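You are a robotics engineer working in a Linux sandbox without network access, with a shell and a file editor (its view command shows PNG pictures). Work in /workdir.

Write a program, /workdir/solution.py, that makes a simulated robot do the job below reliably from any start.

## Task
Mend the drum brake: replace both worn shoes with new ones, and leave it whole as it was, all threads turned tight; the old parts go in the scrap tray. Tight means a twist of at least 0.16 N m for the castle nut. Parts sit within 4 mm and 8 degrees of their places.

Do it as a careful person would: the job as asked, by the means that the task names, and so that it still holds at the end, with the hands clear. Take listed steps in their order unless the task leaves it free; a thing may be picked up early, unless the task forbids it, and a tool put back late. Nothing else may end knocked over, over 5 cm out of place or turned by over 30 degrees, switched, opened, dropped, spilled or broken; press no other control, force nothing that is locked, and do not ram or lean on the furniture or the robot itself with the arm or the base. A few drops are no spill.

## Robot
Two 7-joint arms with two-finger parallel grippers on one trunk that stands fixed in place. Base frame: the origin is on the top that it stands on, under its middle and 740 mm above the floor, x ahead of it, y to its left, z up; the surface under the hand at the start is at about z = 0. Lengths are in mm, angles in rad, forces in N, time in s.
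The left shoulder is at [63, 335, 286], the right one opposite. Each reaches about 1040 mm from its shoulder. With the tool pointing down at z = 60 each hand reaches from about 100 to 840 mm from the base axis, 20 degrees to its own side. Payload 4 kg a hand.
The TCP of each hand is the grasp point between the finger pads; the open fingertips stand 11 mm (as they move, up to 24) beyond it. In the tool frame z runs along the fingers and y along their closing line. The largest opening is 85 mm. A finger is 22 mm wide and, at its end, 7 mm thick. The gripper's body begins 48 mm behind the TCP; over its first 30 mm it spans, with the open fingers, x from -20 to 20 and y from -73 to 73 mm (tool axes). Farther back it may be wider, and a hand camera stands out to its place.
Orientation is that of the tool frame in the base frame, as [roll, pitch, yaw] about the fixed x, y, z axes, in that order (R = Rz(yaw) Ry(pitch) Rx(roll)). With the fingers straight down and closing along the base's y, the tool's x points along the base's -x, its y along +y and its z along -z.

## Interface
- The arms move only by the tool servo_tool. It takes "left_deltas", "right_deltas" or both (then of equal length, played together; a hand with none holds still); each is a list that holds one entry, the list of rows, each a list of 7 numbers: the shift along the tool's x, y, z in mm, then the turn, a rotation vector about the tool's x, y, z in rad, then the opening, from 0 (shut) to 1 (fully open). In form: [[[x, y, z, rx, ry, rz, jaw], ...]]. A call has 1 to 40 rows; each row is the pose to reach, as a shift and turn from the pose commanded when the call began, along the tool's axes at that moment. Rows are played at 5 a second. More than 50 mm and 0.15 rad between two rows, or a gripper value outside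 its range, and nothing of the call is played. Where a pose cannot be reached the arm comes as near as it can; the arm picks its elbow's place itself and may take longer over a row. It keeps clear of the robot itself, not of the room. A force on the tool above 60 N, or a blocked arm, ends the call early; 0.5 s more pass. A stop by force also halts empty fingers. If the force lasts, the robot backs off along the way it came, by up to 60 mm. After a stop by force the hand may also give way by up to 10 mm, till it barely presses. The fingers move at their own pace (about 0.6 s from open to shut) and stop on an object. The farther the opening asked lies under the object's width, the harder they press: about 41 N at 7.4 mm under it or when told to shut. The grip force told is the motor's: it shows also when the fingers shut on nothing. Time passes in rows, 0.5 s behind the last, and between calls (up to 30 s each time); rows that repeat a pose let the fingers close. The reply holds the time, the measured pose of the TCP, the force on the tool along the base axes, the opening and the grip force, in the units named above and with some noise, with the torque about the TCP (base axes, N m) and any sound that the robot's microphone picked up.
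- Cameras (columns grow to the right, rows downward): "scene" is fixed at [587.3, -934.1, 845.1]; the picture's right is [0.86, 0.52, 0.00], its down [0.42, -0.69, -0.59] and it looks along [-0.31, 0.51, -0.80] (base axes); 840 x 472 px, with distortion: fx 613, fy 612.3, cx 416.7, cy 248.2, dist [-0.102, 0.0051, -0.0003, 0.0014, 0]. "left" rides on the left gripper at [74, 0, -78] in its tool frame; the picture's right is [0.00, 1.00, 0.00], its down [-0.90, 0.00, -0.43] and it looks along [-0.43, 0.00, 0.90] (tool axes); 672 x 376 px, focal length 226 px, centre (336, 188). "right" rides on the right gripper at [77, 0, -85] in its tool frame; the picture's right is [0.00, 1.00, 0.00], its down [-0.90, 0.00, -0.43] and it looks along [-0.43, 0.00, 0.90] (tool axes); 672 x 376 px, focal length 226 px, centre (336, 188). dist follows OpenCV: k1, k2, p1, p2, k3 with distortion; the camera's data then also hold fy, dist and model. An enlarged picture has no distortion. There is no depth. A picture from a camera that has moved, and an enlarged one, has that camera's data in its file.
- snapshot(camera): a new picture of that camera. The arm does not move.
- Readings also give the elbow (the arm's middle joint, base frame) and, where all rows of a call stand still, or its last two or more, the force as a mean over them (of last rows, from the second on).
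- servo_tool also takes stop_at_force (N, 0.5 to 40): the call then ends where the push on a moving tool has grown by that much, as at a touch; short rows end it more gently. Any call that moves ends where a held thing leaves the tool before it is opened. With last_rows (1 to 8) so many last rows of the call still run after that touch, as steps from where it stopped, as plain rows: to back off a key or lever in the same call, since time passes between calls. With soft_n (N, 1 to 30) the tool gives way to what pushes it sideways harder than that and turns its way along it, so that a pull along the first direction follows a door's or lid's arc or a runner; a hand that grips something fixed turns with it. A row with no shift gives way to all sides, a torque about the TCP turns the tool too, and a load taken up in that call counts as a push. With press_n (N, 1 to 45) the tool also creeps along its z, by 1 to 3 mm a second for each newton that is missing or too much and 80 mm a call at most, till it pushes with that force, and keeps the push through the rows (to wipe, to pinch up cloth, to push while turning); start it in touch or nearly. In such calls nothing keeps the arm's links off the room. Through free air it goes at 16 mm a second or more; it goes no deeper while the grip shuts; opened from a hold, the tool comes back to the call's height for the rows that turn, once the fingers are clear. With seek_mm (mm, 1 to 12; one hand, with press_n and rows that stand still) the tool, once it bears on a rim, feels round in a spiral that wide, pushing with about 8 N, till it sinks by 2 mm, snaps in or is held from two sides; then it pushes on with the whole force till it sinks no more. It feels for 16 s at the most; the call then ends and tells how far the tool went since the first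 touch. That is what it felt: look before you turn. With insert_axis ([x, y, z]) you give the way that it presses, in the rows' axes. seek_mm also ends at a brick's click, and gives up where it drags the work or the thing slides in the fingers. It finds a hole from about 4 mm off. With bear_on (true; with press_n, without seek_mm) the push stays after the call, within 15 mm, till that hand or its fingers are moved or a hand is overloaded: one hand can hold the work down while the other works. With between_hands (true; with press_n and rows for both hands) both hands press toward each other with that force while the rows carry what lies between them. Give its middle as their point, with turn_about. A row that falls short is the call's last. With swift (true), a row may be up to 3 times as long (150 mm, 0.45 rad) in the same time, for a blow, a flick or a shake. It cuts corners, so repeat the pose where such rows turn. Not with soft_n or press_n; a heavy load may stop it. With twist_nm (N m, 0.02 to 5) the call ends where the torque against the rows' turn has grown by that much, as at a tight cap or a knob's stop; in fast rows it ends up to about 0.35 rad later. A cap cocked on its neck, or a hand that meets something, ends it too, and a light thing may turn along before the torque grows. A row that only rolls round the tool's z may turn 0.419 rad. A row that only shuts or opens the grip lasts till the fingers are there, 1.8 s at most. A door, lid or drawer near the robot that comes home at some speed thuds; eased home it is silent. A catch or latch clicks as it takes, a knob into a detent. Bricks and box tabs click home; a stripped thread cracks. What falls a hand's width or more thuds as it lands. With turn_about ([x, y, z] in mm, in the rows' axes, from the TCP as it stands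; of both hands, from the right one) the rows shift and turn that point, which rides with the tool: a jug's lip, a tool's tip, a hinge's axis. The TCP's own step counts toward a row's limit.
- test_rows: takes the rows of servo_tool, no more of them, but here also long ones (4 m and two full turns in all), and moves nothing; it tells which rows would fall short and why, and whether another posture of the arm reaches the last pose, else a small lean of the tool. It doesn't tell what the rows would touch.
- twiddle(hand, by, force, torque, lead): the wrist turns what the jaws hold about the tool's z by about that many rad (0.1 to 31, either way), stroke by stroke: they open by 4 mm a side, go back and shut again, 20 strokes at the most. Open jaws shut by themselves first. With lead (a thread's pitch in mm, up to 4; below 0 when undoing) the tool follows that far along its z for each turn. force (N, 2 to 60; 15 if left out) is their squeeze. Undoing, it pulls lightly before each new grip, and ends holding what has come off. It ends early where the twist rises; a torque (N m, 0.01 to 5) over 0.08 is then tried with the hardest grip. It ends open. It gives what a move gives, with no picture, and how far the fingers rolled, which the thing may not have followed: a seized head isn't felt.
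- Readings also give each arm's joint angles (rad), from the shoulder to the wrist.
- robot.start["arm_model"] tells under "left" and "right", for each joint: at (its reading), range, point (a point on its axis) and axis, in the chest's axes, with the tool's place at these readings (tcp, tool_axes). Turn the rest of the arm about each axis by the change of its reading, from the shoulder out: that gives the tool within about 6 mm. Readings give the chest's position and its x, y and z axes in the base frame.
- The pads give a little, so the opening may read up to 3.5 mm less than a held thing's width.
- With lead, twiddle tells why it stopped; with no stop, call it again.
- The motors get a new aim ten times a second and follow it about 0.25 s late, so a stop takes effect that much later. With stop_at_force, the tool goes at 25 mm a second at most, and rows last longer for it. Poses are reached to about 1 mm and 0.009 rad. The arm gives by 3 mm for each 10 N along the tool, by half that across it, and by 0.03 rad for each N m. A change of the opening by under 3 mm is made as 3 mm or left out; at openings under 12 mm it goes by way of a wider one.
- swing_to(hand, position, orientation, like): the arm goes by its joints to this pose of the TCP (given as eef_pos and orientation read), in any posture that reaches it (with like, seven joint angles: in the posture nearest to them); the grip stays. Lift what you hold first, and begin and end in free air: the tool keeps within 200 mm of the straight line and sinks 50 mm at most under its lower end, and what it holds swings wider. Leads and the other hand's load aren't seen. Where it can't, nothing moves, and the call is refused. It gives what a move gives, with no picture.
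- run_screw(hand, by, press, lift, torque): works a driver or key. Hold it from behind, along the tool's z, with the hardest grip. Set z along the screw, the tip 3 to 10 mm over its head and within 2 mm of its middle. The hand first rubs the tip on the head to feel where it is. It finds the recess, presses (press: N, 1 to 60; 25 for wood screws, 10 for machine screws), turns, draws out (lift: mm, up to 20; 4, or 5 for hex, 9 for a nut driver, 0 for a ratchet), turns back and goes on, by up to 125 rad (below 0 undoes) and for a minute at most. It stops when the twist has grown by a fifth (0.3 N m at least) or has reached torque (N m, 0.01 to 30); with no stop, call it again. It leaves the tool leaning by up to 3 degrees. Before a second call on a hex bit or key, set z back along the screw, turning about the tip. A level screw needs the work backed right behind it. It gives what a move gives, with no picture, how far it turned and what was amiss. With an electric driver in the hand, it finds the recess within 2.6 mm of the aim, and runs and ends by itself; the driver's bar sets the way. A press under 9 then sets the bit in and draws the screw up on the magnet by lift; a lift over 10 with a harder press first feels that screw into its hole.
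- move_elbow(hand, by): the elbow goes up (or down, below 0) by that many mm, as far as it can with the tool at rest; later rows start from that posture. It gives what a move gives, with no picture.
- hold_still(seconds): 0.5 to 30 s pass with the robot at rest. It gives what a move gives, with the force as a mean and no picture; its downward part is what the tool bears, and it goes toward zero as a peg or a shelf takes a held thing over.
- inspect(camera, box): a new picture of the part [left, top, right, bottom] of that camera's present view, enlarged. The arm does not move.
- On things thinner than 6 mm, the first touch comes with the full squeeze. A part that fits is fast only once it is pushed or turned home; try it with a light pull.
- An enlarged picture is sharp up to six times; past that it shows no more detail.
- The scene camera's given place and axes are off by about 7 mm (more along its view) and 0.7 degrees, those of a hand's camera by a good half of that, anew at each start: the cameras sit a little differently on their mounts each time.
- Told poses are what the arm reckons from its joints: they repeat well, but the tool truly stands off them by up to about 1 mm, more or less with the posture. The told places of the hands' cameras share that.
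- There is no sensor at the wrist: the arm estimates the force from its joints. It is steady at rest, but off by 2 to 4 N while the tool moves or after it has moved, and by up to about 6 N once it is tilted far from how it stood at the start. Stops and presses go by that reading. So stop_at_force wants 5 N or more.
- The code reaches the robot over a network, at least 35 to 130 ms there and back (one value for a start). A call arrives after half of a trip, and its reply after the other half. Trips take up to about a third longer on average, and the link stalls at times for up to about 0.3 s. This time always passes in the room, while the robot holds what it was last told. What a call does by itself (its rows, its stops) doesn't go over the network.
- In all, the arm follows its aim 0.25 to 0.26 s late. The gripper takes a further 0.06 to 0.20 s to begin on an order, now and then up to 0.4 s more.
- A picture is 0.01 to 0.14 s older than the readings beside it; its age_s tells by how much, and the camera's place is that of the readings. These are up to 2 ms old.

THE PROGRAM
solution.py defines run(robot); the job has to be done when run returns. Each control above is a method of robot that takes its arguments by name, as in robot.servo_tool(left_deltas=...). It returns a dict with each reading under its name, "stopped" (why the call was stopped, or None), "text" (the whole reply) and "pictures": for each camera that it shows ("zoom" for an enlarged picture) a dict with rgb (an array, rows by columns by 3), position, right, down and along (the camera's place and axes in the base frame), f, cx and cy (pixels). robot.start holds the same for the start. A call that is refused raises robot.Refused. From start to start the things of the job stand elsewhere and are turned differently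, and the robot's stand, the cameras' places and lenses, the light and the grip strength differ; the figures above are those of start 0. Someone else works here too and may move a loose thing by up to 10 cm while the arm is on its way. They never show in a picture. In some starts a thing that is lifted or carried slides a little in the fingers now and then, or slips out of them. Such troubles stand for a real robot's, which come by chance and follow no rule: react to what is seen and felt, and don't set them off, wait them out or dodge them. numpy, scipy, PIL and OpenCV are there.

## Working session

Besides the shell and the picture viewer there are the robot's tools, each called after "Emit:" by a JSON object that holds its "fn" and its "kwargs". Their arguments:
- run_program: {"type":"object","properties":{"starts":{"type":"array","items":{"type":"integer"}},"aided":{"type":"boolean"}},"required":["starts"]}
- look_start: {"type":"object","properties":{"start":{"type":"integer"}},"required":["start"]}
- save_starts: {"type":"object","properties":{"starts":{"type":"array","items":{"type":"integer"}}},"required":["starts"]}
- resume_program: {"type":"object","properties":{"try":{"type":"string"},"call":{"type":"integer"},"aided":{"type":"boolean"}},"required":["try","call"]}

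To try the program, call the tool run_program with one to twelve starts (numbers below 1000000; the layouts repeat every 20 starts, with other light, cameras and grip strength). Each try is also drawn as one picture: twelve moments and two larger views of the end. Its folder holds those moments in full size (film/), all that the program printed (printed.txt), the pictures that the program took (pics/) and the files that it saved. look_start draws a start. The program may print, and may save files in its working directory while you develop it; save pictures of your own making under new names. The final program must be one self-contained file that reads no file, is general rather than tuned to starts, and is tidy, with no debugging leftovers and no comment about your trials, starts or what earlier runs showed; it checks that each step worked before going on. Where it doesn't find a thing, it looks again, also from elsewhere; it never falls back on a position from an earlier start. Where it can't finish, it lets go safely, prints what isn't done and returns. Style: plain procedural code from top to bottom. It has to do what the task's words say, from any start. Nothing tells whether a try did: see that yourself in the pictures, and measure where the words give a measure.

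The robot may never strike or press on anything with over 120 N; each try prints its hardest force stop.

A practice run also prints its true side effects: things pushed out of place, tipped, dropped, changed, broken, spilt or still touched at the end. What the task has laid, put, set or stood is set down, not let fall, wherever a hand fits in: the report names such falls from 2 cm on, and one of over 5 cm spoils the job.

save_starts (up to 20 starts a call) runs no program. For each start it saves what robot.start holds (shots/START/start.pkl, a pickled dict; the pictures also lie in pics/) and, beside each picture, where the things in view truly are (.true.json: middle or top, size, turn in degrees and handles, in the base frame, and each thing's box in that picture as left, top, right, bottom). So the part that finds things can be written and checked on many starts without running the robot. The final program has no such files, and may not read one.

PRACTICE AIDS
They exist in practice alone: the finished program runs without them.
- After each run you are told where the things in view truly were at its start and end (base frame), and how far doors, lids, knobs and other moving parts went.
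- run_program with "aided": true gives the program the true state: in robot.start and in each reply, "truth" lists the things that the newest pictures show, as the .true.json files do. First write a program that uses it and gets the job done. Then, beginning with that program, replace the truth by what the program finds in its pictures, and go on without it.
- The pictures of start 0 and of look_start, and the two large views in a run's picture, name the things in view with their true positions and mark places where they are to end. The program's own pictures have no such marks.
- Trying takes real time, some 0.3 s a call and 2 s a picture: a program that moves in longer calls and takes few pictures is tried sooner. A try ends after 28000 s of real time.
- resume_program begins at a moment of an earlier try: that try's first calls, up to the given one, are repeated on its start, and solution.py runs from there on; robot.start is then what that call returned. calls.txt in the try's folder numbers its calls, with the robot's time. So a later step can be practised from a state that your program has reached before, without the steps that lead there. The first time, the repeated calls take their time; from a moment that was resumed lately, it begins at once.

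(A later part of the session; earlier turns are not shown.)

```bash
cd /workdir; cat src/00_head.py src/10_geom.py src/20_parts.py
```

```text
"""Replace both shoes of a drum brake, using the right arm and its hand camera."""
import functools
import itertools
import math

import cv2
import numpy as np
from scipy.ndimage import distance_transform_edt, label, maximum_filter1d
from scipy.spatial.transform import Rotation

STATE = {}
WORLD = {}


class Stuck(Exception):
    """The job cannot go on."""


# ---------------------------------------------------------------- poses and solids

UP = np.array([0.0, 0.0, 1.0])
ON_ITS_SIDE = np.array([[0.0, 0.0, 1.0], [1.0, 0.0, 0.0], [0.0, 1.0, 0.0]])


def unit(heading):
    return np.array([math.cos(math.radians(heading)), math.sin(math.radians(heading)), 0.0])


def wrap(angle, period=360.0):
    return (angle + period / 2) % period - period / 2


def pose(position=(0, 0, 0), yaw=0.0, pitch=0.0, roll=0.0):
    """A 4 x 4 pose from a position and angles in degrees."""
    T = np.eye(4)
    T[:3, :3] = Rotation.from_euler('ZYX', [yaw, pitch, roll], degrees=True).as_matrix()
    T[:3, 3] = position
    return T


def carry(T, points):
    return np.asarray(points, float) @ T[:3, :3].T + T[:3, 3]


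def shifted(T, by):
    return pose(by) @ T


def raised(T, by):
    return shifted(T, by * UP)


def yaw_of(T):
    return math.degrees(math.atan2(T[1, 0], T[0, 0]))


def tilt_of(T):
    return math.degrees(math.acos(np.clip(T[2, 2], -1, 1)))


def levelled(T):
    return pose(T[:3, 3], yaw_of(T))


def nudge(step):
    """The small motion given by three shifts in mm and three turns in degrees."""
    T = np.eye(4)
    T[:3, :3] = Rotation.from_rotvec(np.radians(step[3:6])).as_matrix()
    T[:3, 3] = step[:3]
    return T


def disc(at, radius, z0, z1, bore=0.0, arc=None, show='nfs', axes=np.eye(3)):
    """An upright cylinder, tube or sector. show names the edges to trace: near rim, far rim, sides, contour."""
    return dict(at=np.array(at[:2], float), radius=radius, bore=bore, arc=arc, z=(z0, z1), show=show, axes=axes)


def prism(corners, z0, z1, bore=0.0, show='nfs', axes=np.eye(3)):
    """An upright prism over a convex outline, perhaps with a hole through its middle."""
    corners = np.array(corners, float)[:, :2]
    sides = np.roll(corners, -1, 0) - corners
    normals = sides[:, ::-1] * [1, -1] / np.linalg.norm(sides, axis=1, keepdims=True)
    normals *= np.sign(((corners - corners.mean(0)) * normals).sum(1))[:, None]
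    return dict(at=corners.mean(0), corners=corners, normals=normals, bore=bore, arc=None, z=(z0, z1), show=show, axes=axes)


def block(at, length, width, z0, z1, yaw=0.0, **more):
    outline = np.array([[1, 1, 0], [-1, 1, 0], [-1, -1, 0], [1, -1, 0]]) * [length / 2, width / 2, 0]
    return prism(carry(pose((at[0], at[1], 0), yaw), outline), z0, z1, **more)


def hexagon(at, flats, z0, z1, yaw=0.0, **more):
    return prism([at[:2] + flats / math.sqrt(3) * unit(yaw + 30 + 60 * k)[:2] for k in range(6)], z0, z1, **more)


def distance(solids, points):
    """How far the points lie outside the solids; below zero inside."""
    nearest = np.full(points.shape[:-1], 1e4)
    for s in solids:
        P = points @ s['axes']
        x, y = P[..., 0] - s['at'][0], P[..., 1] - s['at'][1]
        if 'corners' in s:
            walls = [x * n[0] + y * n[1] - (c - s['at']) @ n for c, n in zip(s['corners'], s['normals'])]
        else:
            walls = [np.sqrt(x * x + y * y) - s['radius']]
        if s['bore']:
            walls.append(s['bore'] - np.sqrt(x * x + y * y))
        if s['arc']:
            a, b = unit(s['arc'][0]), unit(s['arc'][1])
            walls += [x * a[1] - y * a[0], y * b[0] - x * b[1]]
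        across, along = functools.reduce(np.maximum, walls), np.maximum(s['z'][0] - P[..., 2], P[..., 2] - s['z'][1])
        corner = np.sqrt(np.maximum(across, 0) ** 2 + np.maximum(along, 0) ** 2)
        nearest = np.minimum(nearest, corner + np.minimum(np.maximum(across, along), 0))
    return nearest


def outline(s, gap):
    """Points round a solid's ground plan, their outward normals, and its corners."""
    points, normals, (a0, a1) = [], [], s['arc'] or (0, 360)
    for r, sign in ((s.get('radius'), 1), (s['bore'], -1)):
        if r:
            count = max(12, int(math.radians(a1 - a0) * r / gap))
            angles = np.radians(a0 + (a1 - a0) * (np.arange(count) + 0.5) / count)
            out = np.stack([np.cos(angles), np.sin(angles)], -1)
            points.append(s['at'] + r * out)
            normals.append(sign * out)
    if 'corners' in s:
        straight, corners = zip(s['corners'], np.roll(s['corners'], -1, 0), s['normals']), list(s['corners'])
    else:
        straight = [(s['at'] + s['bore'] * unit(a)[:2], s['at'] + s['radius'] * unit(a)[:2], unit(a + side)[:2])
                    for a, side in zip(s['arc'] or (), (-90, 90))]
        corners = [end for a, b, _ in straight for end in (a, b)]
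    for a, b, normal in straight:
        count = max(2, int(np.linalg.norm(b - a) / gap))
        points.append(a + np.outer((np.arange(count) + 0.5) / count, b - a))
        normals.append(np.tile(normal, (count, 1)))
    return np.vstack(points), np.vstack(normals), corners


def skin(solids, gap):
    """Points on the rims and walls of the solids."""
    points = []
    for s in solids:
        flat, _, corners = outline(s, gap)
        levels = np.linspace(*s['z'], int((s['z'][1] - s['z'][0]) / gap) + 2)
        points.append(np.array([[*p, z] for z in levels for p in [*flat, *corners]]) @ s['axes'].T)
    return np.vstack(points)


def edges(solids, eye, gap):
    """Points on the traced edges of the solids as seen from eye, and the edges' directions."""
    rows = []
    for s in (s for s in solids if s['show']):
        flat, normals, corners = outline(s, gap)
        local, seen_from, ones = [], eye @ s['axes'], np.ones((len(flat), 1))
        for z, other_z, sign in ((s['z'][1], s['z'][0], 1), (*s['z'], -1)):
            rim = np.hstack([flat, z * ones, normals[:, ::-1] * [-1, 1], 0 * ones, normals, sign * ones])
            if ('n' if sign * (seen_from[2] - other_z) > 0 else 'f') in s['show']:
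                local.append(rim)
            elif 'c' in s['show']:
                local.append(rim[((seen_from[:2] - flat) * normals).sum(1) * sign * (seen_from[2] - z) < 0])
        if 's' in s['show']:
            x, y = seen_from[:2] - s['at']
            if not corners and math.hypot(x, y) > 1.5 * s['radius']:
                spread = math.degrees(math.acos(s['radius'] / math.hypot(x, y)))
                corners = [s['at'] + s['radius'] * unit(math.degrees(math.atan2(y, x)) + k * spread)[:2] for k in (-1, 1)]
            count = max(1, int((s['z'][1] - s['z'][0]) / gap))
            for c in corners:
                out = (c - s['at']) / np.linalg.norm(c - s['at'])
                local.append([[*c, z, 0, 0, 1, *out, 0] for z in np.interp(np.arange(count) + 0.5, (0, count), s['z'])])
        if local:
            rows.append(np.vstack(local).reshape(-1, 3, 3) @ s['axes'].T)
    points, ways, outward = np.vstack(rows).transpose(1, 0, 2)
    exposed = distance(solids, points + 0.5 * outward) > 0.2
    return points[exposed], ways[exposed]


# ---------------------------------------------------------------- the parts, each in its own frame

def finger_solids(opening):
    """Pads, fingers and links of the gripper in the tool's frame."""
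    half, tip = opening / 2, tip_reach(opening)
    solids = []
    for side in (1, -1):
        for width, corners in (
                (11.2, [(half, tip), (half + 7.3, tip), (half + 7.3, tip - 38), (half, tip - 38)]),
                (8, [(half + 7, tip - 5), (half + 14.5, tip - 7), (half + 14.5, tip - 42), (half + 7, tip - 42)]),
                (8, [(half + 7, tip - 34), (half + 14.5, tip - 34), (half + 26, tip - 45), (half + 7, tip - 50)]),
                (14, [(half + 20, tip - 48), (half + 26, tip - 44), (half + 31, tip - 47), (66 + half / 4, -66 - half / 2),
                      (58, -76 - half / 2)]),
                (14, [(half + 1.5, tip - 39), (half + 14, tip - 39), (20, -80), (7, -80)]),
                (19, [(half * 0.6 + 3, -42), (half * 0.6 + 17, -42), (20, -84), (7, -84)]),
                (15, [(0, -48), (22, -48), (43, -84), (0, -84)])):
            solids.append(prism(np.array(corners) * [side, 1], -width, width, axes=ON_ITS_SIDE))
    return solids


def tip_reach(opening):
    """How far the fingertips stand beyond the TCP."""
    return math.sqrt(57.5 ** 2 - (opening / 2 - 5.5) ** 2) - 33.0


@functools.cache
def hand_skin(opening):
    """Points on the whole hand, closest together at the fingers' ends."""
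    solids = finger_solids(opening)
    return np.vstack([skin([s], 2.5 if s['corners'][:, 1].max() > 0 else 5.0) for s in solids] + [HAND_BODY])


def both(make):
    return make(1) + make(-1)


HAND_BODY = skin([disc((0, 0), 42, -340, -98), block((-46, 0), 24, 36, -123, -84), block((66, 0), 60, 36, -125, -80),
                  block((55, 0), 46, 92, -172, -133), block((0, 0), 40, 86, -100, -80)], 12.0)
PLATE = [block((0, 0), 160.3, 160.3, 0, 8.5, show='n')] + \
    [s for x in (66.7, -66.7) for y in (66.7, -66.7) for s in (disc((x, y), 8.3, 8.5, 10.2, show='n'), disc((x, y), 6.5, 10, 16, show=''))]
BACKPLATE = [disc((0, 0), 69.5, 41, 45, show='n'), disc((0, 0), 30, 8, 41, show='')]
SPINDLE = [disc((0, 0), 10.5, 45, 75.6, show='ns'), disc((0, 0), 7.5, 75.6, 104, show='s'),
           disc((0, 0), 6, 104, 123, show='s'), disc((0, 0), 5, 123, 124.1, show='n')]
ANCHORS = both(lambda k: [disc((13.6 * k, 48.55 * k), 4, 45, 57, show='s'), disc((13.6 * k, 48.55 * k), 2.9, 57, 58.2, show='n'),
                          block((3.2 * k, -50.8 * k), 5, 13, 45, 58, show='n')])
BRAKE = PLATE + BACKPLATE + SPINDLE + ANCHORS
SHOE = [disc((0, 0), 53.3, 0, 5.1, bore=36.1, arc=(-68.2, 64.5), show='n'),
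        disc((0, 0), 57.9, 0, 22.2, bore=53.2, arc=(-68.2, 63.9), show='n'),
        disc((0, 0), 62, 1, 21.2, bore=57.9, arc=(-62, 57.9), show='n'),
        disc((13.6, 48.55), 8.6, 0, 8, bore=4.8, show='n'),
        disc((0, 0), 57.9, 0, 12.2, bore=42, arc=(-80.2, -68.1), show='n')] + \
    both(lambda k: [disc((33.2, 30.2 * k), 4.8, 5, 19.4, show='ns'), disc((33.2, 30.2 * k), 2.2, 19.4, 26.2, show='s'),
                    disc((33.2, 30.2 * k), 1.2, 26.2, 27.3, show='n')])
SPRING = [disc((0, 0), 5.55, -22, 22, axes=ON_ITS_SIDE, show='s'), disc((0, 0), 1.1, -28, 28, axes=ON_ITS_SIDE, show='s')] + \
    both(lambda k: [disc((33.2 * k, 0), 5.7, -1.2, 1.2, bore=3.1, show='c')])
DRUM = [disc((0, 0), 67, 27, 33.2, bore=8.2, show='n'), disc((0, 0), 67.3, 0.5, 27, bore=63, show='f'),
        disc((0, 0), 19.6, 33, 53.9, bore=8.3, show='ns')] + \
    [s for at in (56 * unit(72 * k) for k in range(5)) for s in (
        disc(at, 7.3, 33, 36.7, show='n'), disc(at, 3.8, 36.7, 49, show='s'), disc(at, 3, 49, 50.4, show='n'))]
WASHER = [disc((0, 0), 15, 0.3, 5.8, bore=8.2, show='nf')]
NUT = [hexagon(np.zeros(2), 24.1, 0, 11.5, bore=6.3)] + [block(9.1 * unit(60 * k), 4.1, 4.1, 11.5, 15.2, 60 * k, show='n') for k in range(6)]
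TRAY = both(lambda k: [block((0, 78.5 * k), 169, 2.5, 0, 34.5, show='n'), block((83.5 * k, 0), 2.5, 159, 0, 34.5, show='n')]) + \
    [block((0, 0), 169, 159, 0, 4, show='')]
LEAFLET = [prism([(-96.5, 0), (55, 264), (60, 261), (96.5, 0)], -210, 210, axes=ON_ITS_SIDE)]
ARM = [disc((0, 0), 55, 0, 350)]
SHAPES = dict(brake=BRAKE, shoe=SHOE, spring=SPRING, drum=DRUM, washer=WASHER, nut=NUT, tray=TRAY, leaflet=LEAFLET, arm=ARM)
SKINS = {name: skin(solids, 20.0 if name in ('leaflet', 'arm') else 5.0) for name, solids in SHAPES.items()}
STACK = dict(drum=47.0, washer=101.0, nut=107.0)


def kind(name):
    return name.split()[-1]


def shape(name):
    return SHAPES[kind(name)]


def middle(name):
    return (SKINS[kind(name)].min(0) + SKINS[kind(name)].max(0)) / 2


def girth(name):
    """The radius of a part's ground plan."""
    return np.linalg.norm((SKINS[kind(name)] - middle(name))[:, :2], axis=1).max()


def apart(name, A, B):
    """How far a part's farthest point moves from one pose to the other."""
    return np.linalg.norm(carry(A, SKINS[kind(name)]) - carry(B, SKINS[kind(name)]), axis=1).max()


def held_pose():
    return STATE['tool'] @ np.linalg.inv(STATE['grip'])


def others(name=None):
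    """The shapes and poses of all known things but one, the hand's load included."""
    things = {**WORLD, STATE['held']: held_pose()} if STATE['held'] else WORLD
    return [(shape(other), T) for other, T in things.items() if other != name]


def gaps(points, limit, skip=None):
    """How far each point lies from the known things, up to a limit."""
    gap = np.full(points.shape[:-1], float(limit))
    for name, T in WORLD.items():
        local, extent = carry(np.linalg.inv(T), points), SKINS[kind(name)]
        near = ((local > extent.min(0) - limit) & (local < extent.max(0) + limit)).all(-1)
        if name != skip and near.any():
            gap[near] = np.minimum(gap[near], distance(shape(name), local[near]))
    return gap


def lattice(reaches, steps):
    axes = [np.arange(-int(r / s), int(r / s) + 1) * s for r, s in zip(reaches, steps)]
    return np.stack(np.meshgrid(*axes, indexing='ij'), -1).reshape(-1, len(axes)).astype(float)


def rests(name, T):
    """Whether a part in that pose would touch the bench or another thing without lying inside it."""
    inner = (SKINS[kind(name)][:, None] + lattice([1.2] * 3, [1.2] * 3)).reshape(-1, 3)
    inner = carry(T, inner[distance(shape(name), inner) < -1])
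    gap = np.minimum(gaps(inner, 6, name), inner[:, 2] + 1)
    return gap.min() < 6 and np.mean(gap < 0) < 0.06


def standing(name, turn, place):
    """A part's pose when it is turned like that, with its middle over the place and its lowest point on it."""
    points = carry(turn, SKINS[kind(name)])
    return shifted(turn, place - [*carry(turn, middle(name))[:2], points[:, 2].min()])
```

```bash
cd /workdir; cat src/30_vis.py src/40_move.py
```

```text
# ---------------------------------------------------------------- pictures

GOOD_FIT = 0.5


def make_view(picture, tool=None, opening=None):
    """A picture with its camera; a hand's picture also knows where the fingers were."""
    u, _, vt = np.linalg.svd(np.stack([picture['right'], picture['down'], picture['along']], 1))
    told = pose(picture['position'])
    told[:3, :3] = u @ vt
    return dict(rgb=np.asarray(picture['rgb']), told=told, tool=tool, opening=opening, dist=picture.get('dist'),
                focal=np.array([picture['f'], picture.get('fy', picture['f'])]),
                centre=np.array([picture['cx'], picture['cy']]))


def camera_of(view):
    return view['told'] if view['tool'] is None else view['told'] @ STATE['hand mount']


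def project(view, points):
    camera = camera_of(view)
    local = (np.asarray(points, float) - camera[:3, 3]) @ camera[:3, :3]
    flat = local[..., :2] / np.maximum(local[..., 2:], 1.0)
    if view['dist'] is not None:
        k1, k2, p1, p2, k3 = view['dist']
        x, y = flat[..., 0], flat[..., 1]
        r2 = np.minimum(x * x + y * y, 1.6)
        gain = 1 + r2 * (k1 + r2 * (k2 + r2 * k3))
        flat = np.stack([x * gain + 2 * p1 * x * y + p2 * (r2 + 2 * x * x),
                         y * gain + 2 * p2 * x * y + p1 * (r2 + 2 * y * y)], -1)
    return flat * view['focal'] + view['centre']


def sample(image, pixels):
    """The image's values at pixels of any shape."""
    flat = pixels.reshape(-1, 2).astype(np.float32)
    padded = np.resize(flat, (len(flat) // 512 + 1, 512, 2))
    values = cv2.remap(image, padded, None, cv2.INTER_LINEAR, borderMode=cv2.BORDER_REPLICATE)
    values = values.reshape(len(padded) * 512, -1)
    return values[:len(flat)].reshape(*pixels.shape[:-1], values.shape[1])


def pixel_size(view, point):
    """How many mm one pixel covers at a point."""
    camera = camera_of(view)
    return float((np.asarray(point) - camera[:3, 3]) @ camera[:3, 2] / view['focal'][0])


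def cover(view, clouds):
    """The pixels that the clouds of points cover, each taken as convex."""
    mask = np.zeros(view['rgb'].shape[:2], np.uint8)
    for points in clouds:
        cv2.fillConvexPoly(mask, cv2.convexHull(project(view, points).clip(-2e4, 2e4).astype(np.int32)), 255)
    return mask


def finger_mask(view):
    """The pixels that the hand's own fingers cover."""
    if 'fingers' not in view:
        solids = finger_solids(view['opening']) if view['tool'] is not None else []
        view['fingers'] = cover(view, [carry(view['tool'], skin([s], 100)) for s in solids])
    return view['fingers']


def unhidden(view, pixels):
    """Which pixels lie inside the picture and beside the fingers."""
    inside = ((pixels > 4) & (pixels < np.array(view['rgb'].shape[1::-1]) - 5)).all(-1)
    return inside & (sample(finger_mask(view), pixels)[..., 0] == 0)


def in_sight(view, points, things):
    """Which points the camera sees past the fingers and past the things, given as (solids, pose)."""
    seen = unhidden(view, project(view, points))
    ways = camera_of(view)[:3, 3] - points
    ways /= np.linalg.norm(ways, axis=1, keepdims=True)
    steps = np.concatenate([[0.6, 1.2, 2, 3, 4.2, 5.5], np.arange(7, 40, 2.0), np.arange(42, 125, 4.0)])
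    for solids, T in things:
        rays = points[seen, None] + ways[seen, None] * steps[:, None]
        seen[seen] = (distance(solids, carry(np.linalg.inv(T), rays)) > np.minimum(0.1 * steps - 0.2, 0.4)).all(1)
    return seen


def blur(image, width):
    return cv2.GaussianBlur(image, (0, 0), width).reshape(image.shape)


def shades(view):
    """The picture smoothed, and scaled so that edges in dark and in bright parts count alike."""
    if 'shades' not in view:
        view['shades'] = np.log(blur(view['rgb'].astype(np.float32), 0.9) + 45)
    return view['shades']


def suited(views, solids):
    """The pictures as they best show a part: a spring is told from everything else by being green."""
    if solids is not SPRING:
        return views
    return [dict(view, shades=np.clip((shades(view)[..., 1:2] - shades(view)[..., ::2]).min(-1, keepdims=True), 0, 0.3))
            for view in views]


def slopes(image):
    return [cv2.Sobel(image, cv2.CV_32F, 1 - k, k, scale=0.125).reshape(image.shape) for k in (0, 1)]


def trace(view, solids, T, others=(), gap=None):
    """The visible edge points of a part in its own frame, with their normals in the picture."""
    size = pixel_size(view, T[:3, 3])
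    eye = carry(np.linalg.inv(T), camera_of(view)[:3, 3])
    points, ways = edges(solids, eye, gap or max(0.8, 7 * size))
    here = project(view, carry(T, points))
    along = project(view, carry(T, points + 0.5 * ways)) - here
    length = np.linalg.norm(along, axis=1)
    keep = in_sight(view, carry(T, points), [(solids, T), *others]) & (length * size > 0.1)
    return dict(view=view, points=points[keep], normals=(along[keep] / length[keep, None])[:, ::-1] * [-1, 1], size=size)


def profiles(line, pixels, reach):
    """The edge strength across each traced point, at every pixel from -reach to reach."""
    normals = line['normals'][:, None, None]
    spots = pixels[:, None, None] + np.arange(-reach, reach + 1)[:, None, None] * normals \
        + np.array([-1.5, 0, 1.5])[:, None] * normals[..., ::-1] * [1, -1]
    gx, gy = (sample(g, spots).mean(2) for g in slopes(shades(line['view'])))
    across = np.linalg.norm(gx * normals[:, 0, :, :1] + gy * normals[:, 0, :, 1:], axis=-1)
    sideways = np.linalg.norm(gx * normals[:, 0, :, 1:] - gy * normals[:, 0, :, :1], axis=-1)
    return np.maximum(across - 0.7 * sideways, 0)


def nearest_peaks(strength, width):
    """For each profile the offset of its most likely edge, and how clear that edge is."""
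    reach = strength.shape[1] // 2
    middle, before, after = strength[:, 1:-1], strength[:, :-2], strength[:, 2:]
    offsets = np.arange(1 - reach, reach) + 0.5 * (after - before) / np.maximum(2 * middle - before - after, 1e-6)
    clear = np.where((middle >= before) & (middle > after), middle ** 2 / (middle ** 2 + 0.02 ** 2), 0)
    best = (clear * middle ** 0.3 * np.exp(-0.5 * (offsets / width) ** 2)).argmax(1)
    rows = np.arange(len(best))
    return np.where(clear[rows, best] > 0, offsets[rows, best], 0), clear[rows, best]


def sensitivity(lines, place, x):
    """Where place(x) draws the traced points, and how far each moves across its edge with each unknown."""
    here = place(x)
    moved = [place(x + 0.02 * step) for step in np.eye(len(x))]
    return here, [np.stack([((m[k] - here[k]) * line['normals']).sum(1) / 0.02 for m in moved], 1)
                  for k, line in enumerate(lines)]


def sweep(lines, place, x, trials):
    """Of the trial steps from x, the one that lays the traced points best on edges."""
    here, rates = sensitivity(lines, place, x)
    total = np.zeros(len(trials))
    for line, pixels, rate in zip(lines, here, rates):
        if len(pixels):
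            every = max(1, len(pixels) // 350)
            offsets = np.rint(rate[::every].astype(np.float32) @ trials.T.astype(np.float32)).astype(np.int32)
            reach = int(np.abs(offsets).max()) + 1
            strength = maximum_filter1d(profiles(line, pixels, reach)[::every], 1 + 2 * int(0.35 / line['size']), axis=1)
            strength = (strength / (strength + 0.04)).astype(np.float32)
            total += np.take_along_axis(strength, offsets + reach, 1).sum(0) * every
    return x + trials[total.argmax()]


def settle(lines, place, x, spread, widths=(1.0, 0.6, 0.4, 0.25, 0.25)):
    """Refine the unknowns x until the traced points lie on edges. Also gives the share of points that do."""
    start, share = np.array(x, float), 0.0
    for width in widths:
        here, rates = sensitivity(lines, place, x)
        misses, clear, scales = [], [], []
        for line, pixels in zip(lines, here):
            scale = max(width / line['size'], 1.0 + width)
            offsets, quality = nearest_peaks(profiles(line, pixels, int(2.5 * scale) + 2), scale)
            misses.append(offsets / scale)
            clear.append(quality)
            scales.append(np.full(len(pixels), scale))
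        misses, clear = np.concatenate(misses), np.concatenate(clear)
        if len(misses) < 12:
            return x, 0.0
        A, step = np.vstack(rates) / np.concatenate(scales)[:, None], np.zeros(len(x))
        for _ in range(5):
            weights = clear / (1 + ((misses - A @ step) / 0.6) ** 2) ** 2
            step = np.linalg.solve(A.T @ (A * weights[:, None]) + np.diag(1 / np.square(spread)),
                                   A.T @ (weights * misses) + (start - x) / np.square(spread))
        x = x + step
        share = float(np.mean(clear * (np.abs(misses - A @ step) < 1.0)))
    return x, share


def fit(views, solids, T, frame, reach, others=()):
    """Fit a part's pose to the pictures. reach bounds its three shifts and three turns, along the axes of frame."""
    views, free = suited(views, solids), np.flatnonzero(reach)
    reach = np.array(reach, float)[free]

    def moved(x):
        step = np.zeros(6)
        step[free] = x
        return frame @ nudge(step) @ np.linalg.inv(frame) @ T

    def place(x):
        return [project(line['view'], carry(moved(x), line['points'])) for line in lines]

    x = np.zeros(len(free))
    lines = [trace(view, solids, T, others) for view in views]
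    if sum(len(line['points']) for line in lines) < 12:
        return T, 0.0
    size = max(np.linalg.norm(carry(np.linalg.inv(frame) @ T, line['points']), axis=1).max(initial=1) for line in lines)
    steps = np.where(free < 3, 0.7, 0.7 * 57 / size)
    steps *= max(1, (np.prod(2 * (reach // steps) + 1) / 20000) ** (1 / len(free)))
    x = sweep(lines, place, x, lattice(reach, steps))
    lines = [trace(view, solids, moved(x), others) for view in views]
    x, share = settle(lines, place, x, reach)
    return moved(x), share


def best_of(pairs, key=1):
    return max(pairs, key=lambda pair: pair[key], default=(None, 0.0))


def ground_grid(centre, reach, grid, z=0.0):
    """Points of a level square round centre, indexed by their steps along y and x."""
    steps = np.arange(-int(reach / grid), int(reach / grid) + 1) * grid
    return np.stack(np.broadcast_arrays(centre[0] + steps, centre[1] + steps[:, None], z), -1).astype(np.float32)


def edge_field(views, points):
    """How clearly the pictures show an edge at each point of a level grid, and twice its direction, as a complex number."""
    total, count = 0, 0
    for view in views:
        pixels = project(view, points)
        gx, gy = slopes(sample(shades(view), pixels))
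        seen = unhidden(view, pixels)
        total = total + seen * ((gx + 1j * gy) ** 2).sum(-1) / ((gx * gx + gy * gy).sum(-1) + 0.04 ** 2)
        count = count + seen
    return (total / np.maximum(count, min(len(views), 2))).astype(np.complex64)


def edge_cells(solids, T, grid):
    """The grid cells of a part's edges as seen from above, each with one of twelve directions."""
    points, ways = edges(solids, carry(np.linalg.inv(T), 500 * UP), 2.5 * grid)
    ways = ways @ T[:3, :3].T
    bare = (distance(solids, points[:, None] + np.outer([1.5, 3, 6, 12, 24], T[2, :3])) > 0.05).all(1)
    cells = np.column_stack([carry(T, points) / grid, (np.arctan2(ways[:, 1], ways[:, 0]) / math.pi * 12 + 6.5) % 12 - 0.5])
    return np.unique(np.rint(cells[bare & (np.abs(ways[:, 2]) < 0.75)]).astype(int).clip([-99, -99, 0, 0], [99, 99, 99, 11]), axis=0)


def spot(views, solids, poses, centre, reach, grid, rise=0.0, skip=None):
    """For each pose, where within reach of centre and up to rise higher the part matches best: (score, pose), best first.

    Edges on the bench or on known things do not count, nor do those far from both.
    """
    views = [dict(view, shades=blur(shades(view), 0.35 * grid / pixel_size(view, centre))) for view in suited(views, solids)]
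    models = [edge_cells(solids, T, grid) for T in poses]
    border, half, layers = np.abs(np.vstack(models)[:, :2]).max() + 1, int(reach / grid), int(rise / grid) + 1
    levels, size = np.unique(np.unique(np.vstack(models)[:, 2])[:, None] + np.arange(layers)), 2 * half + 1
    field = np.zeros((12, levels.max() + 1, size + 2 * border, size + 2 * border), np.int16)
    for level in levels[levels > 0]:
        points = ground_grid(centre, (half + border + 0.5) * grid, grid, level * grid)
        gap = np.minimum(gaps(points, 2 * border * grid, skip), level * grid)
        edge = edge_field(views, points) * (gap > 0.6 * grid) * (gap < 2 * border * grid)
        field[:, level] = np.rint(60 * np.multiply.outer(np.exp(-1j * math.pi / 6 * np.arange(12)), edge).real)
    matches = []
    for T, cells in zip(poses, models):
        score = np.zeros((layers, size, size), np.int16)
        for x, y, z, direction in (cells + [border, border, 0, 0]).tolist():
            score += field[direction, z:z + layers, y:y + size, x:x + size]
        z, y, x = np.unravel_index(score.argmax(), score.shape)
        matches.append((score[z, y, x] / 60 / (len(cells) + 5), shifted(T, centre * [1, 1, 0] + grid * np.array([x - half, y - half, z]))))
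    return sorted(matches, key=lambda match: -match[0])


def refine(views, name, T, reach):
    """Fit a part among the known things, widely and then narrowly. A washer has no turn to find."""
    for share in (1, 0.4):
        bounds = share * np.array([*reach[:5], reach[5] * (name != 'washer')])
        T, quality = fit(views, shape(name), T, T @ pose(middle(name)) if reach[2] else pose(carry(T, middle(name))), bounds, others(name))
    return T, quality


def fit_matches(views, name, matches, reach, count):
    """Fit the likeliest matches, a few to each place. Gives (pose, score and quality together), best first."""
    tried, fits = [], []
    for score, T in matches:
        beside = [U for U in tried if np.linalg.norm(carry(U, middle(name)) - carry(T, middle(name))) < 15]
        if len(tried) < count and len(beside) <= count // 4 and all(apart(name, T, U) > 0.25 * girth(name) for U in beside):
            tried.append(T)
            T, quality = refine(views, name, T, reach)
            fits.append((T, (score + quality) * rests(name, T)))
    return sorted(fits, key=lambda pair: -pair[1])


# ---------------------------------------------------------------- moving the arm

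SHOULDER = np.array([60.0, -330.0, 286.0])
HAND_LENGTH = 309.5
LEAST_STRETCH = 240.0
FINGERS_DOWN = pose(pitch=180)
HIGH = 320.0
MAP_GRID = 2.0
HAND_CAMERA = pose((77, 0, -85), 90, 0, -25.5)


def note(reply):
    """Keep the readings of a reply."""
    STATE['tool'] = pose(reply['right_eef_pos'], *np.degrees(reply['right_orientation'])[::-1])
    STATE['width'] = reply['right_width']
    STATE['force'] = np.array(reply['right_ft_force'])
    STATE['wrist roll'] = math.degrees(reply['right_joint angles'][6])
    return reply


def spin_between(A, B):
    """The part of the turn from A to B that is about the vertical."""
    change = B[..., :3, :3] @ A[:3, :3].T
    return np.degrees(np.arctan2(change[..., 1, 0] - change[..., 0, 1], change[..., 0, 0] + change[..., 1, 1]))


def posture(T):
    """The wrist's distance from the shoulder, and how far the hand is twisted from facing the arm's foot."""
    wrist = T[..., :3, 3] - HAND_LENGTH * T[..., :3, 2] - SHOULDER
    bearing = np.degrees(np.arctan2(wrist[..., 1], wrist[..., 0]))
    return np.linalg.norm(wrist, axis=-1), wrap(spin_between(FINGERS_DOWN, T) - bearing - 180)


def upright(position, twist):
    """The tool's pose with the fingers straight down and the hand twisted by that much."""
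    x, y = position[:2] - SHOULDER[:2]
    return pose(position, math.degrees(math.atan2(y, x)) + 180 + twist) @ FINGERS_DOWN


def way(A, B, step=40.0, turn=8.0):
    """Poses from A to B. The hand turns the way round that keeps the wrist's roll within its range."""
    spin = spin_between(A, B)
    lean = Rotation.from_matrix(pose(yaw=-spin)[:3, :3] @ B[:3, :3] @ A[:3, :3].T).as_rotvec(degrees=True)

    def poses(spin, count):
        return [pose(A[:3, 3] + t * (B[:3, 3] - A[:3, 3]), t * spin) @ nudge([0, 0, 0, *(t * lean)]) @ shifted(A, -A[:3, 3])
                for t in np.arange(count + 1) / count]

    rolls = np.unwrap([posture(T)[1] for T in poses(spin, 12)], period=360)
    spin -= 360 * round(rolls[-1] / 360) + 360 * round((STATE['wrist roll'] - rolls[0]) / 360)
    return poses(spin, math.ceil(max(np.linalg.norm(B[:3, 3] - A[:3, 3]) / step, math.hypot(spin, *lean) / turn, 1)))[1:]


def play(robot, path, **options):
    """Move the hand through the poses. Gives why it stopped early, or None."""
    path = path + path[-1:]
    for first in range(0, len(path), 20):
        rows = []
        for T in path[first:first + 20]:
            step = np.linalg.inv(STATE['aim']) @ T
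            rows.append([*step[:3, 3].tolist(), *Rotation.from_matrix(step[:3, :3]).as_rotvec().tolist(), STATE['jaw'] / 85])
        reply = note(robot.servo_tool(right_deltas=[rows], **options))
        STATE['aim'] = T
        if reply['stopped'] or 'out of reach' in reply['text']:
            STATE['aim'] = STATE['tool']
            return reply['stopped'] or 'out of reach'
    miss = np.linalg.inv(T) @ STATE['tool']
    trust = 0.4 if np.linalg.norm(miss[:3, 3]) < 2.5 else 1.0
    STATE['aim'] = T @ nudge(trust * np.array([*miss[:3, 3], *Rotation.from_matrix(miss[:3, :3]).as_rotvec(degrees=True)]))
    return None


def go(robot, T, step=40.0, **options):
    return play(robot, way(STATE['aim'], T, step), **options)


def set_jaw(robot, opening):
    """Open or shut the fingers, and give the opening that they come to."""
    STATE['jaw'] = float(np.clip(opening, 0, 85))
    play(robot, [STATE['aim']])
    return STATE['width']


def room(points, skip=None):
    """How far the points stay from the known things, from the bench and from what may stand beside it."""
    cells = np.rint((points[:, :2] - STATE['map'][0, 0, :2]) / MAP_GRID).astype(int).clip(0, len(STATE['map']) - 1)
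    least = min(25.0, (points[:, 2] - STATE['heights'][cells[:, 1], cells[:, 0]]).min())
    return gaps(points, least, skip).min() if least > 0 else least


def headroom(T):
    """How far a pose must rise for the hand and its load to pass freely, and for the arm to reach it."""
    points = hand_skin(round(STATE['width']))[::3]
    if STATE['held']:
        points = np.vstack([points, carry(np.linalg.inv(STATE['grip']), SKINS[kind(STATE['held'])])])
    points = carry(T, points)
    rise = max(0.0, 40 - points[:, 2].min())
    while (lack := 13 - room(points + rise * UP)) > 0 or posture(raised(T, rise))[0] < LEAST_STRETCH:
        rise += max(lack, 4)
    return rise


def travel(robot, goal):
    """Take the hand to a pose: up, round the arm's foot as low as is free, and down. Gives why it stopped, or None."""
    start, step = STATE['aim'], 12.0 if STATE['held'] else 20.0
    path = [start] + way(start, goal, step)
    spokes = np.array([T[:3, 3] - SHOULDER for T in path]) * [1, 1, 0]
    lengths = np.linalg.norm(spokes, axis=1, keepdims=True)
    bends = spokes * (np.linspace(lengths[0], lengths[-1], len(path)) / lengths - 1)
    path = [shifted(T, bend + (min(start[2, 3], goal[2, 3]) - T[2, 3]) * UP) for T, bend in zip(path, bends)]
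    rises = np.array([headroom(T) for T in path])
    rises[[0, -1]] = np.maximum(rises[[0, -1]], np.array([start[2, 3], goal[2, 3]]) - path[0][2, 3])
    path = [raised(T, (rises - step * np.abs(np.arange(len(path)) - k)).max()) for k, T in enumerate(path)]
    return play(robot, way(start, path[0], step) + path[:1] + path + path[-1:] * 2 + way(path[-1], goal, step))


def visit(robot, T):
    """Take the hand to a pose, or to the lowest free place above it. Gives why it stopped, or None."""
    stopped = travel(robot, raised(T, headroom(T)))
    if stopped and not (STATE['held'] and STATE['width'] < 5):
        go(robot, raised(STATE['aim'], 30), 10)
        note(robot.move_elbow(hand='right', by=200))
        stopped = travel(robot, raised(T, headroom(T)))
    return stopped


def look(robot, points=None, margin=6.0):
    """A picture from the hand, enlarged so that it just shows the points."""
    box = [0, 0, 672, 376]
    if points is not None:
        local = carry(np.linalg.inv(STATE['tool'] @ HAND_CAMERA @ STATE['hand mount']), np.reshape(points, (-1, 3)))
        depth = np.maximum(local[:, 2:], 20)
        pixels, border = local[:, :2] / depth * 226 + [336, 188], margin * 226 / depth
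        low, high = (pixels - border).min(0), (pixels + border).max(0)
        half = np.array([336, 188]) * np.clip(((high - low) / [672, 376]).max(), 1 / 6, 1)
        middle = np.clip((low + high) / 2, half, [672, 376] - half)
        box = np.rint([*(middle - half), *(middle + half)]).astype(int).tolist()
    reply = robot.snapshot(camera='right') if box[2] - box[0] > 640 else robot.inspect(camera='right', box=box)
    picture = reply['pictures'].get('zoom') or reply['pictures']['right']
    return make_view(picture, STATE['tool'], STATE['width'])
```

```bash
cd /workdir; cat src/45_plan.py src/50_survey.py
```

```text
# ---------------------------------------------------------------- choosing a grip and a place

def grips(width, opening, places, pitches, depths, makeshift=False, rolls=(0,)):
    """Tool poses in a part's frame. The fingers close along each place's y, with their tips each depth past it.

    A part that is taken with a roll about its x turns by that much between the closing fingers.
    """
    held = [(place @ pose(yaw=turn) @ FINGERS_DOWN @ pose(pitch=pitch) @ pose((0, 0, depth - tip_reach(width))), 0.4 * rank)
            for place in places for turn in (0, 180) for pitch in pitches for rank, depth in enumerate(depths)]
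    return [dict(pose=pose(roll=roll) @ T, held=T, width=width, opening=opening, makeshift=makeshift, cost=cost + 2 * makeshift)
            for T, cost in held for roll in rolls]


ALL_ROUND = range(-180, 180, 15)
NUT_FLATS, NUT_CORNERS = ([pose((0, 0, 6), yaw) for yaw in range(first, 180, 60)] for first in (30, 0))
WASHER_RIM, DRUM_HUB = ([pose((0, 0, z), yaw) for yaw in range(0, 180, 15)] for z in (3, 46))
GRIPS = dict(
    nut=grips(24, 38, NUT_FLATS, [0], [4.5]) + grips(24, 36, NUT_FLATS, ALL_ROUND, [7, 4, 1, -2], True)
    + grips(28, 38, NUT_CORNERS, ALL_ROUND, [7, 4, 1, -2], True),
    washer=grips(30, 42, WASHER_RIM, [0], [2]) + grips(30, 38, WASHER_RIM, ALL_ROUND, [7, 2, -1], True),
    drum=grips(40, 58, DRUM_HUB, [-8, 0, 8], [8]) + grips(40, 54, DRUM_HUB, [-30, -15, 0, 15, 30], [6, 2], True),
    spring=grips(12, 15.5, [pose((x, 0, 0)) for x in (-9, -7, 7, 9)], [-18, -14, 0, 14, 18], [0.6], rolls=(-15, -11, 0, 11, 15))
    + grips(12, 15.5, [pose((x, 0, 0), roll=roll) for x in (-16, -8, 0, 8, 16) for roll in range(-90, 91, 45)],
            [-30, -15, 0, 15, 30], [2, 0.5], True, (-15, 0, 15)),
    shoe=grips(10, 18, [pose(56.3 * unit(a) + 14 * UP, a + 90) for a in (-12, 0, 12)], [-30, -24, -18, -9, 0, 9, 18, 24, 30], [2])
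    + grips(10, 18, [pose(56.3 * unit(a) + 16 * UP, a + 90) for a in (-20, 0, 20)], range(-60, 61, 15), [2], True)
    + grips(26, 36, [pose(49 * unit(a) + 3 * UP, a + 90) for a in range(-50, 51, 25)], ALL_ROUND, [6], True)
    + grips(22, 32, [pose(56 * unit(a) + 11 * UP, a, 0, 90) for a in range(-60, 61, 20)], ALL_ROUND, [6], True))


def strain(T, openings):
    """How awkward tool poses are for the arm; infinite where it cannot take them."""
    stretch, twist = posture(T)
    lean = np.degrees(np.arccos(np.clip(-T[..., 2, 2], -1, 1)))
    tips = T[..., 2, 3] + 22 * T[..., 2, 2] - 11 * np.abs(T[..., 2, 0]) - (openings / 2 + 7) * np.abs(T[..., 2, 1])
    cost = (lean / 25) ** 2 + (twist / 110) ** 2 + (np.maximum(290 - stretch, 0) / 50) ** 2
    return np.where((stretch > LEAST_STRETCH) & (stretch < 700) & (lean < 48) & (np.abs(twist) < 150) & (tips > 0), cost, np.inf)


def tightness(T, grip, skip):
    """A cost for how narrowly the hand gets to a pose and away, along its fingers and straight up."""
    wide, shut = hand_skin(grip['opening']), hand_skin(grip['width'])
    least = min(room(carry(T, shut), skip[0]), room(carry(T, wide), skip[1])) + 0.7
    for back in (3, 10, 20, 32, 46, 60):
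        if least > 0.9:
            least = min(least, room(carry(T, wide - back * UP), skip[1]), room(carry(T, shut) + back * UP, skip[0]))
    return 1.5 * max(4 - least, 0) + 0.1 * max(10 - least, 0) if least > 0.9 else np.inf


def plan(name, goals, choice):
    """The best of the grips and goals for moving a part, or None. goals are (cost, pose)."""
    taken, held, openings, costs = (np.array([grip[key] for grip in choice]) for key in ('pose', 'held', 'opening', 'cost'))
    costs = costs + (strain(WORLD[name] @ taken, openings) if name in WORLD else 0)
    usable = np.flatnonzero(np.isfinite(costs))
    totals = np.array([cost + costs[usable] + strain(goal @ held[usable], openings[usable]) for cost, goal in goals])
    taking, best, least, checks = {} if name in WORLD else {0: 0}, None, np.inf, 1500
    for flat in np.argsort(totals, axis=None):
        row, column = divmod(flat, len(usable))
        if totals[row, column] >= least or checks <= 0:
            break
        grip, goal = choice[usable[column]], goals[row][1]
        if column not in taking:
            taking[column], checks = tightness(WORLD[name] @ grip['pose'], grip, (name, None)), checks - 1
        if totals[row, column] + taking[column] < least:
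            total, checks = totals[row, column] + taking[column] + tightness(goal @ grip['held'], grip, (name, name)), checks - 1
            if total < least - 0.3:
                best, least, checks = (grip, goal), total, min(checks, 100)
    return best


def free_places(name, count):
    """Places on bare bench with room for a part, as (cost, point): near it, and far from edges and other things."""
    points = STATE['map'][::6, ::6].reshape(-1, 3).astype(float)
    margin = STATE['inland'][::6, ::6].ravel() - girth(name)
    gap = gaps(points + 5 * UP, girth(name) + 40, name) - girth(name)
    for place in STATE['kept for the drum'] if name != 'drum' else ():
        gap = np.minimum(gap, np.linalg.norm(points - place, axis=1) - girth('drum') - girth(name))
    here = carry(WORLD[name] if name in WORLD else held_pose(), middle(name))
    costs = np.linalg.norm((points - here)[:, :2], axis=1) / 100 \
        + np.maximum(60 - margin, 0) / 25 + np.maximum(38 - gap, 0) / 10 \
        + np.maximum(290 - np.linalg.norm((points - SHOULDER)[:, :2], axis=1), 0) / 30
    costs[(margin < 8) | (gap < 12)] = np.inf
    places = []
    while len(places) < count and np.isfinite(costs.min()):
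        places.append((costs.min(), points[costs.argmin()]))
        costs[np.linalg.norm(points - places[-1][1], axis=1) < 30] = np.inf
    return places


def bench_goals(name):
    """Upright poses for a part on the bench. A spring may also lie rolled."""
    return [(cost + abs(roll) / 8, standing(name, pose(yaw=yaw, roll=roll), place)) for cost, place in free_places(name, 8)
            for yaw in range(0, 360, 30) for roll in ((0, -45, 45, -90, 90) if kind(name) == 'spring' else (0,))]


def lies_free(name, T):
    """Whether a part lies on the bench with room round it."""
    points = carry(T, SKINS[kind(name)])
    return points[:, 2].min() < 3 and abs(T[2, 0]) < 0.1 and room(points + 12 * UP, name) > 5


def tray_goals(name):
    """Poses for a shoe in the tray, the ones off its middle first so that another finds room."""
    goals = []
    for x, y, yaw in itertools.product(range(-45, 46, 15), range(-45, 46, 15), range(0, 360, 30)):
        T = WORLD['tray'] @ standing(name, pose(yaw=yaw), np.array([x, y, 4.0]))
        points = carry(np.linalg.inv(WORLD['tray']) @ T, SKINS['shoe'])
        if (np.abs(points[:, :2]) < [75, 70]).all():
            crowded = room(carry(T, SKINS['shoe']) + 6 * UP, name) < 5
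            goals.append((8 * crowded - math.hypot(x, y) / 15, raised(T, 27 * crowded)))
    return goals


def regrip_plan(name, goals):
    """A move to the bench that turns a part so that it can be taken to one of the goals, or at least nearer to upright."""
    fitting = np.array([grip['pose'] for grip in GRIPS[kind(name)] if not grip['makeshift'] and any(
        np.isfinite(strain(goal @ grip['held'], grip['opening'])) and np.isfinite(tightness(goal @ grip['held'], grip, (name, name)))
        for _, goal in goals[:12])]).reshape(-1, 4, 4)
    upright_goals = [(cost + strain(levelled(T) @ fitting, 18).min(initial=np.inf), T) for cost, T in bench_goals(name)]
    turn = shifted(WORLD[name], -WORLD[name][:3, 3])
    tipped = [nudge([0, 0, 0, *(angle * unit(axis))]) @ turn for axis in range(0, 360, 15) for angle in (30, 45, 60, 75)]
    tipped = sorted((T for T in tipped if tilt_of(T) < tilt_of(turn) - 15), key=tilt_of)[:24]
    choice = plan(name, upright_goals, GRIPS[kind(name)]) or plan(name, [
        (cost + tilt_of(T) / 6, standing(name, pose(yaw=yaw) @ T, place))
        for cost, place in free_places(name, 3) for T in tipped for yaw in range(0, 360, 45)], GRIPS[kind(name)])
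    if not choice:
        raise Stuck(f'there is no way to grip the {name}')
    return choice


# ---------------------------------------------------------------- the first look round

CLOSED_BRAKE = PLATE + [dict(s, z=(s['z'][0] + STACK['drum'], s['z'][1] + STACK['drum'])) for s in DRUM[:3]]


def turns(period, step, z=0.0):
    return [pose((0, 0, z), yaw) for yaw in np.arange(0, period, step)]


def calibrate(views, T):
    """Find how the hand camera sits on its mount, and the brake with its drum, washer and nut. Gives the fit's quality."""
    seen = [fit([view], CLOSED_BRAKE, T, T, (14, 14, 12, 0, 0, 3))[0] for view in views]
    A = np.vstack([np.hstack([-view['told'][:3, :3], np.eye(3, 2)]) for view in views])
    misses, weights = np.concatenate([U[:3, 3] - T[:3, 3] for U in seen]), np.ones(len(A))
    for _ in range(6):
        x = np.linalg.lstsq(A * weights[:, None], misses * weights, rcond=None)[0]
        weights = 1 / np.hypot(1.5, misses - A @ x)
    STATE['hand mount'] = STATE['hand mount'] @ pose(x[:3])
    WORLD['brake'] = shifted(T, (*x[3:], 0)) @ pose(yaw=np.median([yaw_of(np.linalg.inv(T) @ U) for U in seen]))
    for name, z in STACK.items():
        WORLD[name] = WORLD['brake'] @ pose((0, 0, z))
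    names = ['brake', *STACK]
    for widths in ((2, 1.3, 0.8, 0.5), (0.6, 0.4, 0.25, 0.25)):
        for name, period in (('drum', 72), ('nut', 60)):
            WORLD[name] = best_of(fit(views, shape(name), WORLD[name] @ U, WORLD[name], (0, 0, 0, 0, 0, 8), others(name))
                                  for U in turns(period, 12))[0]
        mount, brake = STATE['hand mount'], WORLD['brake']
        lines = [dict(trace(view, shape(name), WORLD[name], others(name)), pose=np.linalg.inv(brake) @ WORLD[name])
                 for view in views for name in names]

        def place(x):
            STATE['hand mount'] = mount @ nudge(x[:6])
            return [project(line['view'], carry(brake @ pose(x[6:9], x[9]) @ line['pose'], line['points'])) for line in lines]

        x, share = settle(lines, place, np.zeros(10), np.array([3, 3, 3, 0.6, 0.6, 0.6, 3, 3, 0.03, 2]), widths)
        place(x)
        for name in names:
            WORLD[name] = brake @ pose(x[6:9], x[9]) @ np.linalg.inv(brake) @ WORLD[name]
    return share


def find_leaflet(views):
    """Find the leaflet that stands facing the brake, by its face being brighter just inside its rim than just outside."""
    rim = [((x, 0), (0, 18)) for x in range(-180, 181, 40)] + [((210 * k, y), (-18 * k, 0)) for k in (1, -1) for y in range(30, 200, 30)]
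    pairs = carry(pose((0, -96.5, 0), roll=60), [[[*np.add(at, k * np.array(step)), 0] for k in (1, -1)] for at, step in rim])
    places, matches = lattice((350, 170, 0), (14, 14, 1)) + (0, 330, 0), []
    for yaw in range(0, 360, 5):
        turned, contrast = pose(WORLD['brake'][:3, 3], yaw), 0
        for view in views:
            pixels = project(view, carry(turned, places[:, None, None] + pairs))
            shade = sample(shades(view)[..., 2], pixels)[..., 0]
            contrast = contrast + (unhidden(view, pixels).all(-1) * (shade[..., 0] - shade[..., 1]).clip(-0.4, 0.4)).sum(1)
        matches.append((contrast.max(), turned @ pose(places[contrast.argmax()])))
    T, quality = best_of(refine(views, 'leaflet', T, (20, 20, 0, 0, 0, 5)) for _, T in sorted(matches, key=lambda match: -match[0])[:20])
    if quality > GOOD_FIT:
        WORLD['leaflet'] = T
    return quality, sorted(m[0] for m in matches)[::-1][:9:2]


def map_bench(views):
    """Bare bench is where the wood's grain in two pictures agrees. Beyond it anything may stand, the taller the farther."""
    points, grains = ground_grid(WORLD['brake'][:3, 3], 480, MAP_GRID), []
    for view in views:
        pixels = project(view, points)
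        image, seen = sample(shades(view), pixels).mean(-1), unhidden(view, pixels)
        grain = blur(image, 0.6) - blur(image, 2)
        grains.append((seen * grain / np.sqrt(blur(grain * grain, 2) + 1e-5), seen))
    bench = np.any([(blur(a * b, 7) > 0.4 * np.sqrt(blur(a * a, 7) * blur(b * b, 7) + 1e-3)) & sees_a & sees_b
                    for (a, sees_a), (b, sees_b) in itertools.combinations(grains, 2)], 0)
    patches = label(bench | (gaps(points + 3 * UP, 30) < 28))[0]
    bench = patches == patches[len(points) // 2, len(points) // 2]
    STATE.update(map=points, inland=distance_transform_edt(np.pad(bench, 1))[1:-1, 1:-1] * MAP_GRID,
                 heights=np.minimum(2.5 * MAP_GRID * distance_transform_edt(~bench), 290))


def find_brake(robot):
    """Look at the brake from all round, from high up and from close by. Gives the wide pictures."""
    first = [make_view(robot.start['pictures']['scene']), make_view(robot.start['pictures']['right'], STATE['tool'], 85)]
    go(robot, raised(STATE['aim'], max(0, HIGH - STATE['aim'][2, 3])))
    set_jaw(robot, 0)
    for bearing in (0, -40, 40, -80):
        score, T = best_of((spot([view], CLOSED_BRAKE, turns(90, 5), SHOULDER + (250, 0, 0), 450, 3)[0] for view in first), 0)
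        if score > 0.31:
            centre, wide, near = T[:3, 3], [], []
            go(robot, upright(centre + HIGH * UP, 0))
            for twist in (-135, -45, 45, 135):
                go(robot, upright(centre + HIGH * UP, twist) @ pose((100, 0, 0)))
                wide.append(look(robot))
            score, T = spot(wide, CLOSED_BRAKE, turns(90, 3), centre, 50, 2)[0]
        if score > 0.28:
            centre = T[:3, 3]
            go(robot, upright(centre + HIGH * UP, 135))
            for twist, side in ((135, 35), (45, -35), (-45, 35), (-135, -35)):
                go(robot, upright(centre + 180 * UP, twist) @ pose((-10, side, 0)))
                near.append(look(robot, centre + 70 * UP, 85))
            if calibrate(near + wide, T) > 0.5:
                return wide
            STATE['hand mount'] = np.eye(4)
        go(robot, raised(STATE['aim'], HIGH - STATE['aim'][2, 3]))
        go(robot, upright(SHOULDER * [1, 1, 0] + 350 * unit(bearing) + HIGH * UP, 90))
        first = [look(robot), make_view(robot.snapshot(camera='scene')['pictures']['scene'])]
    raise Stuck('the brake was not found')


def survey(robot):
    """Find the brake, the scrap tray, the two new shoes and the bare bench."""
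    WORLD['arm'] = pose(SHOULDER * [1, 1, 0])
    views = find_brake(robot)
    centre = WORLD['brake'][:3, 3]
    for bearing in (45, 135, 225, 315):
        for name, period in (('tray', 180), ('first new shoe', 360), ('second new shoe', 360)):
            if name not in WORLD:
                matches = spot(views, shape(name), turns(period, 5), centre, 430, 2.5)
                T, score = fit_matches(views, name, matches, (5, 5, 0, 0, 0, 10), 6)[0]
                if score > (1.0 if name == 'tray' else 0.8):
                    WORLD[name] = T
        if len(WORLD) == 8:
            STATE['first views'], STATE['first world'] = views[:4], dict(WORLD)
            return map_bench(views)
        go(robot, raised(STATE['aim'], HIGH - STATE['aim'][2, 3]))
        for twist in (-90, 90):
            go(robot, upright(centre + 130 * unit(bearing) + HIGH * UP, twist))
            views.append(look(robot))
    raise Stuck('the scrap tray or a new shoe was not found')


def inner_parts(brake):
    """Where the worn shoes and the springs belong on a brake."""
    return {f'{which} {name}': brake @ pose(yaw=yaw) @ pose(place) for which, yaw in (('first', 0), ('second', 180))
            for name, place in (('worn shoe', (0, 0, 45)), ('spring', (0, 30.2, 66)))}


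def look_inside(robot):
    """Find which way round the shoes and springs lie in the open brake."""
    brake, views = WORLD['brake'], []
    for twist in (-45, 45, 135, -135):
        visit(robot, upright(brake[:3, 3] + 165 * UP, twist) @ pose((-25, 0, 0)))
        views.append(look(robot, brake[:3, 3] + 60 * UP, 70))
        trials = []
        for turned in (brake, brake @ pose(yaw=90)):
            WORLD.update(inner_parts(turned), brake=turned)
            fits = {name: fit(views, shape(name), T, T, (3, 3, 0, 0, 0, 3), others(name)) for name, T in inner_parts(turned).items()}
            trials.append(({'brake': turned, **{name: T for name, (T, _) in fits.items()}}, np.mean([q for _, q in fits.values()])))
        found, quality = best_of(trials)
        WORLD.update(found)
        if quality > GOOD_FIT:
            return
    raise Stuck('the shoes and springs were not found in the brake')
```

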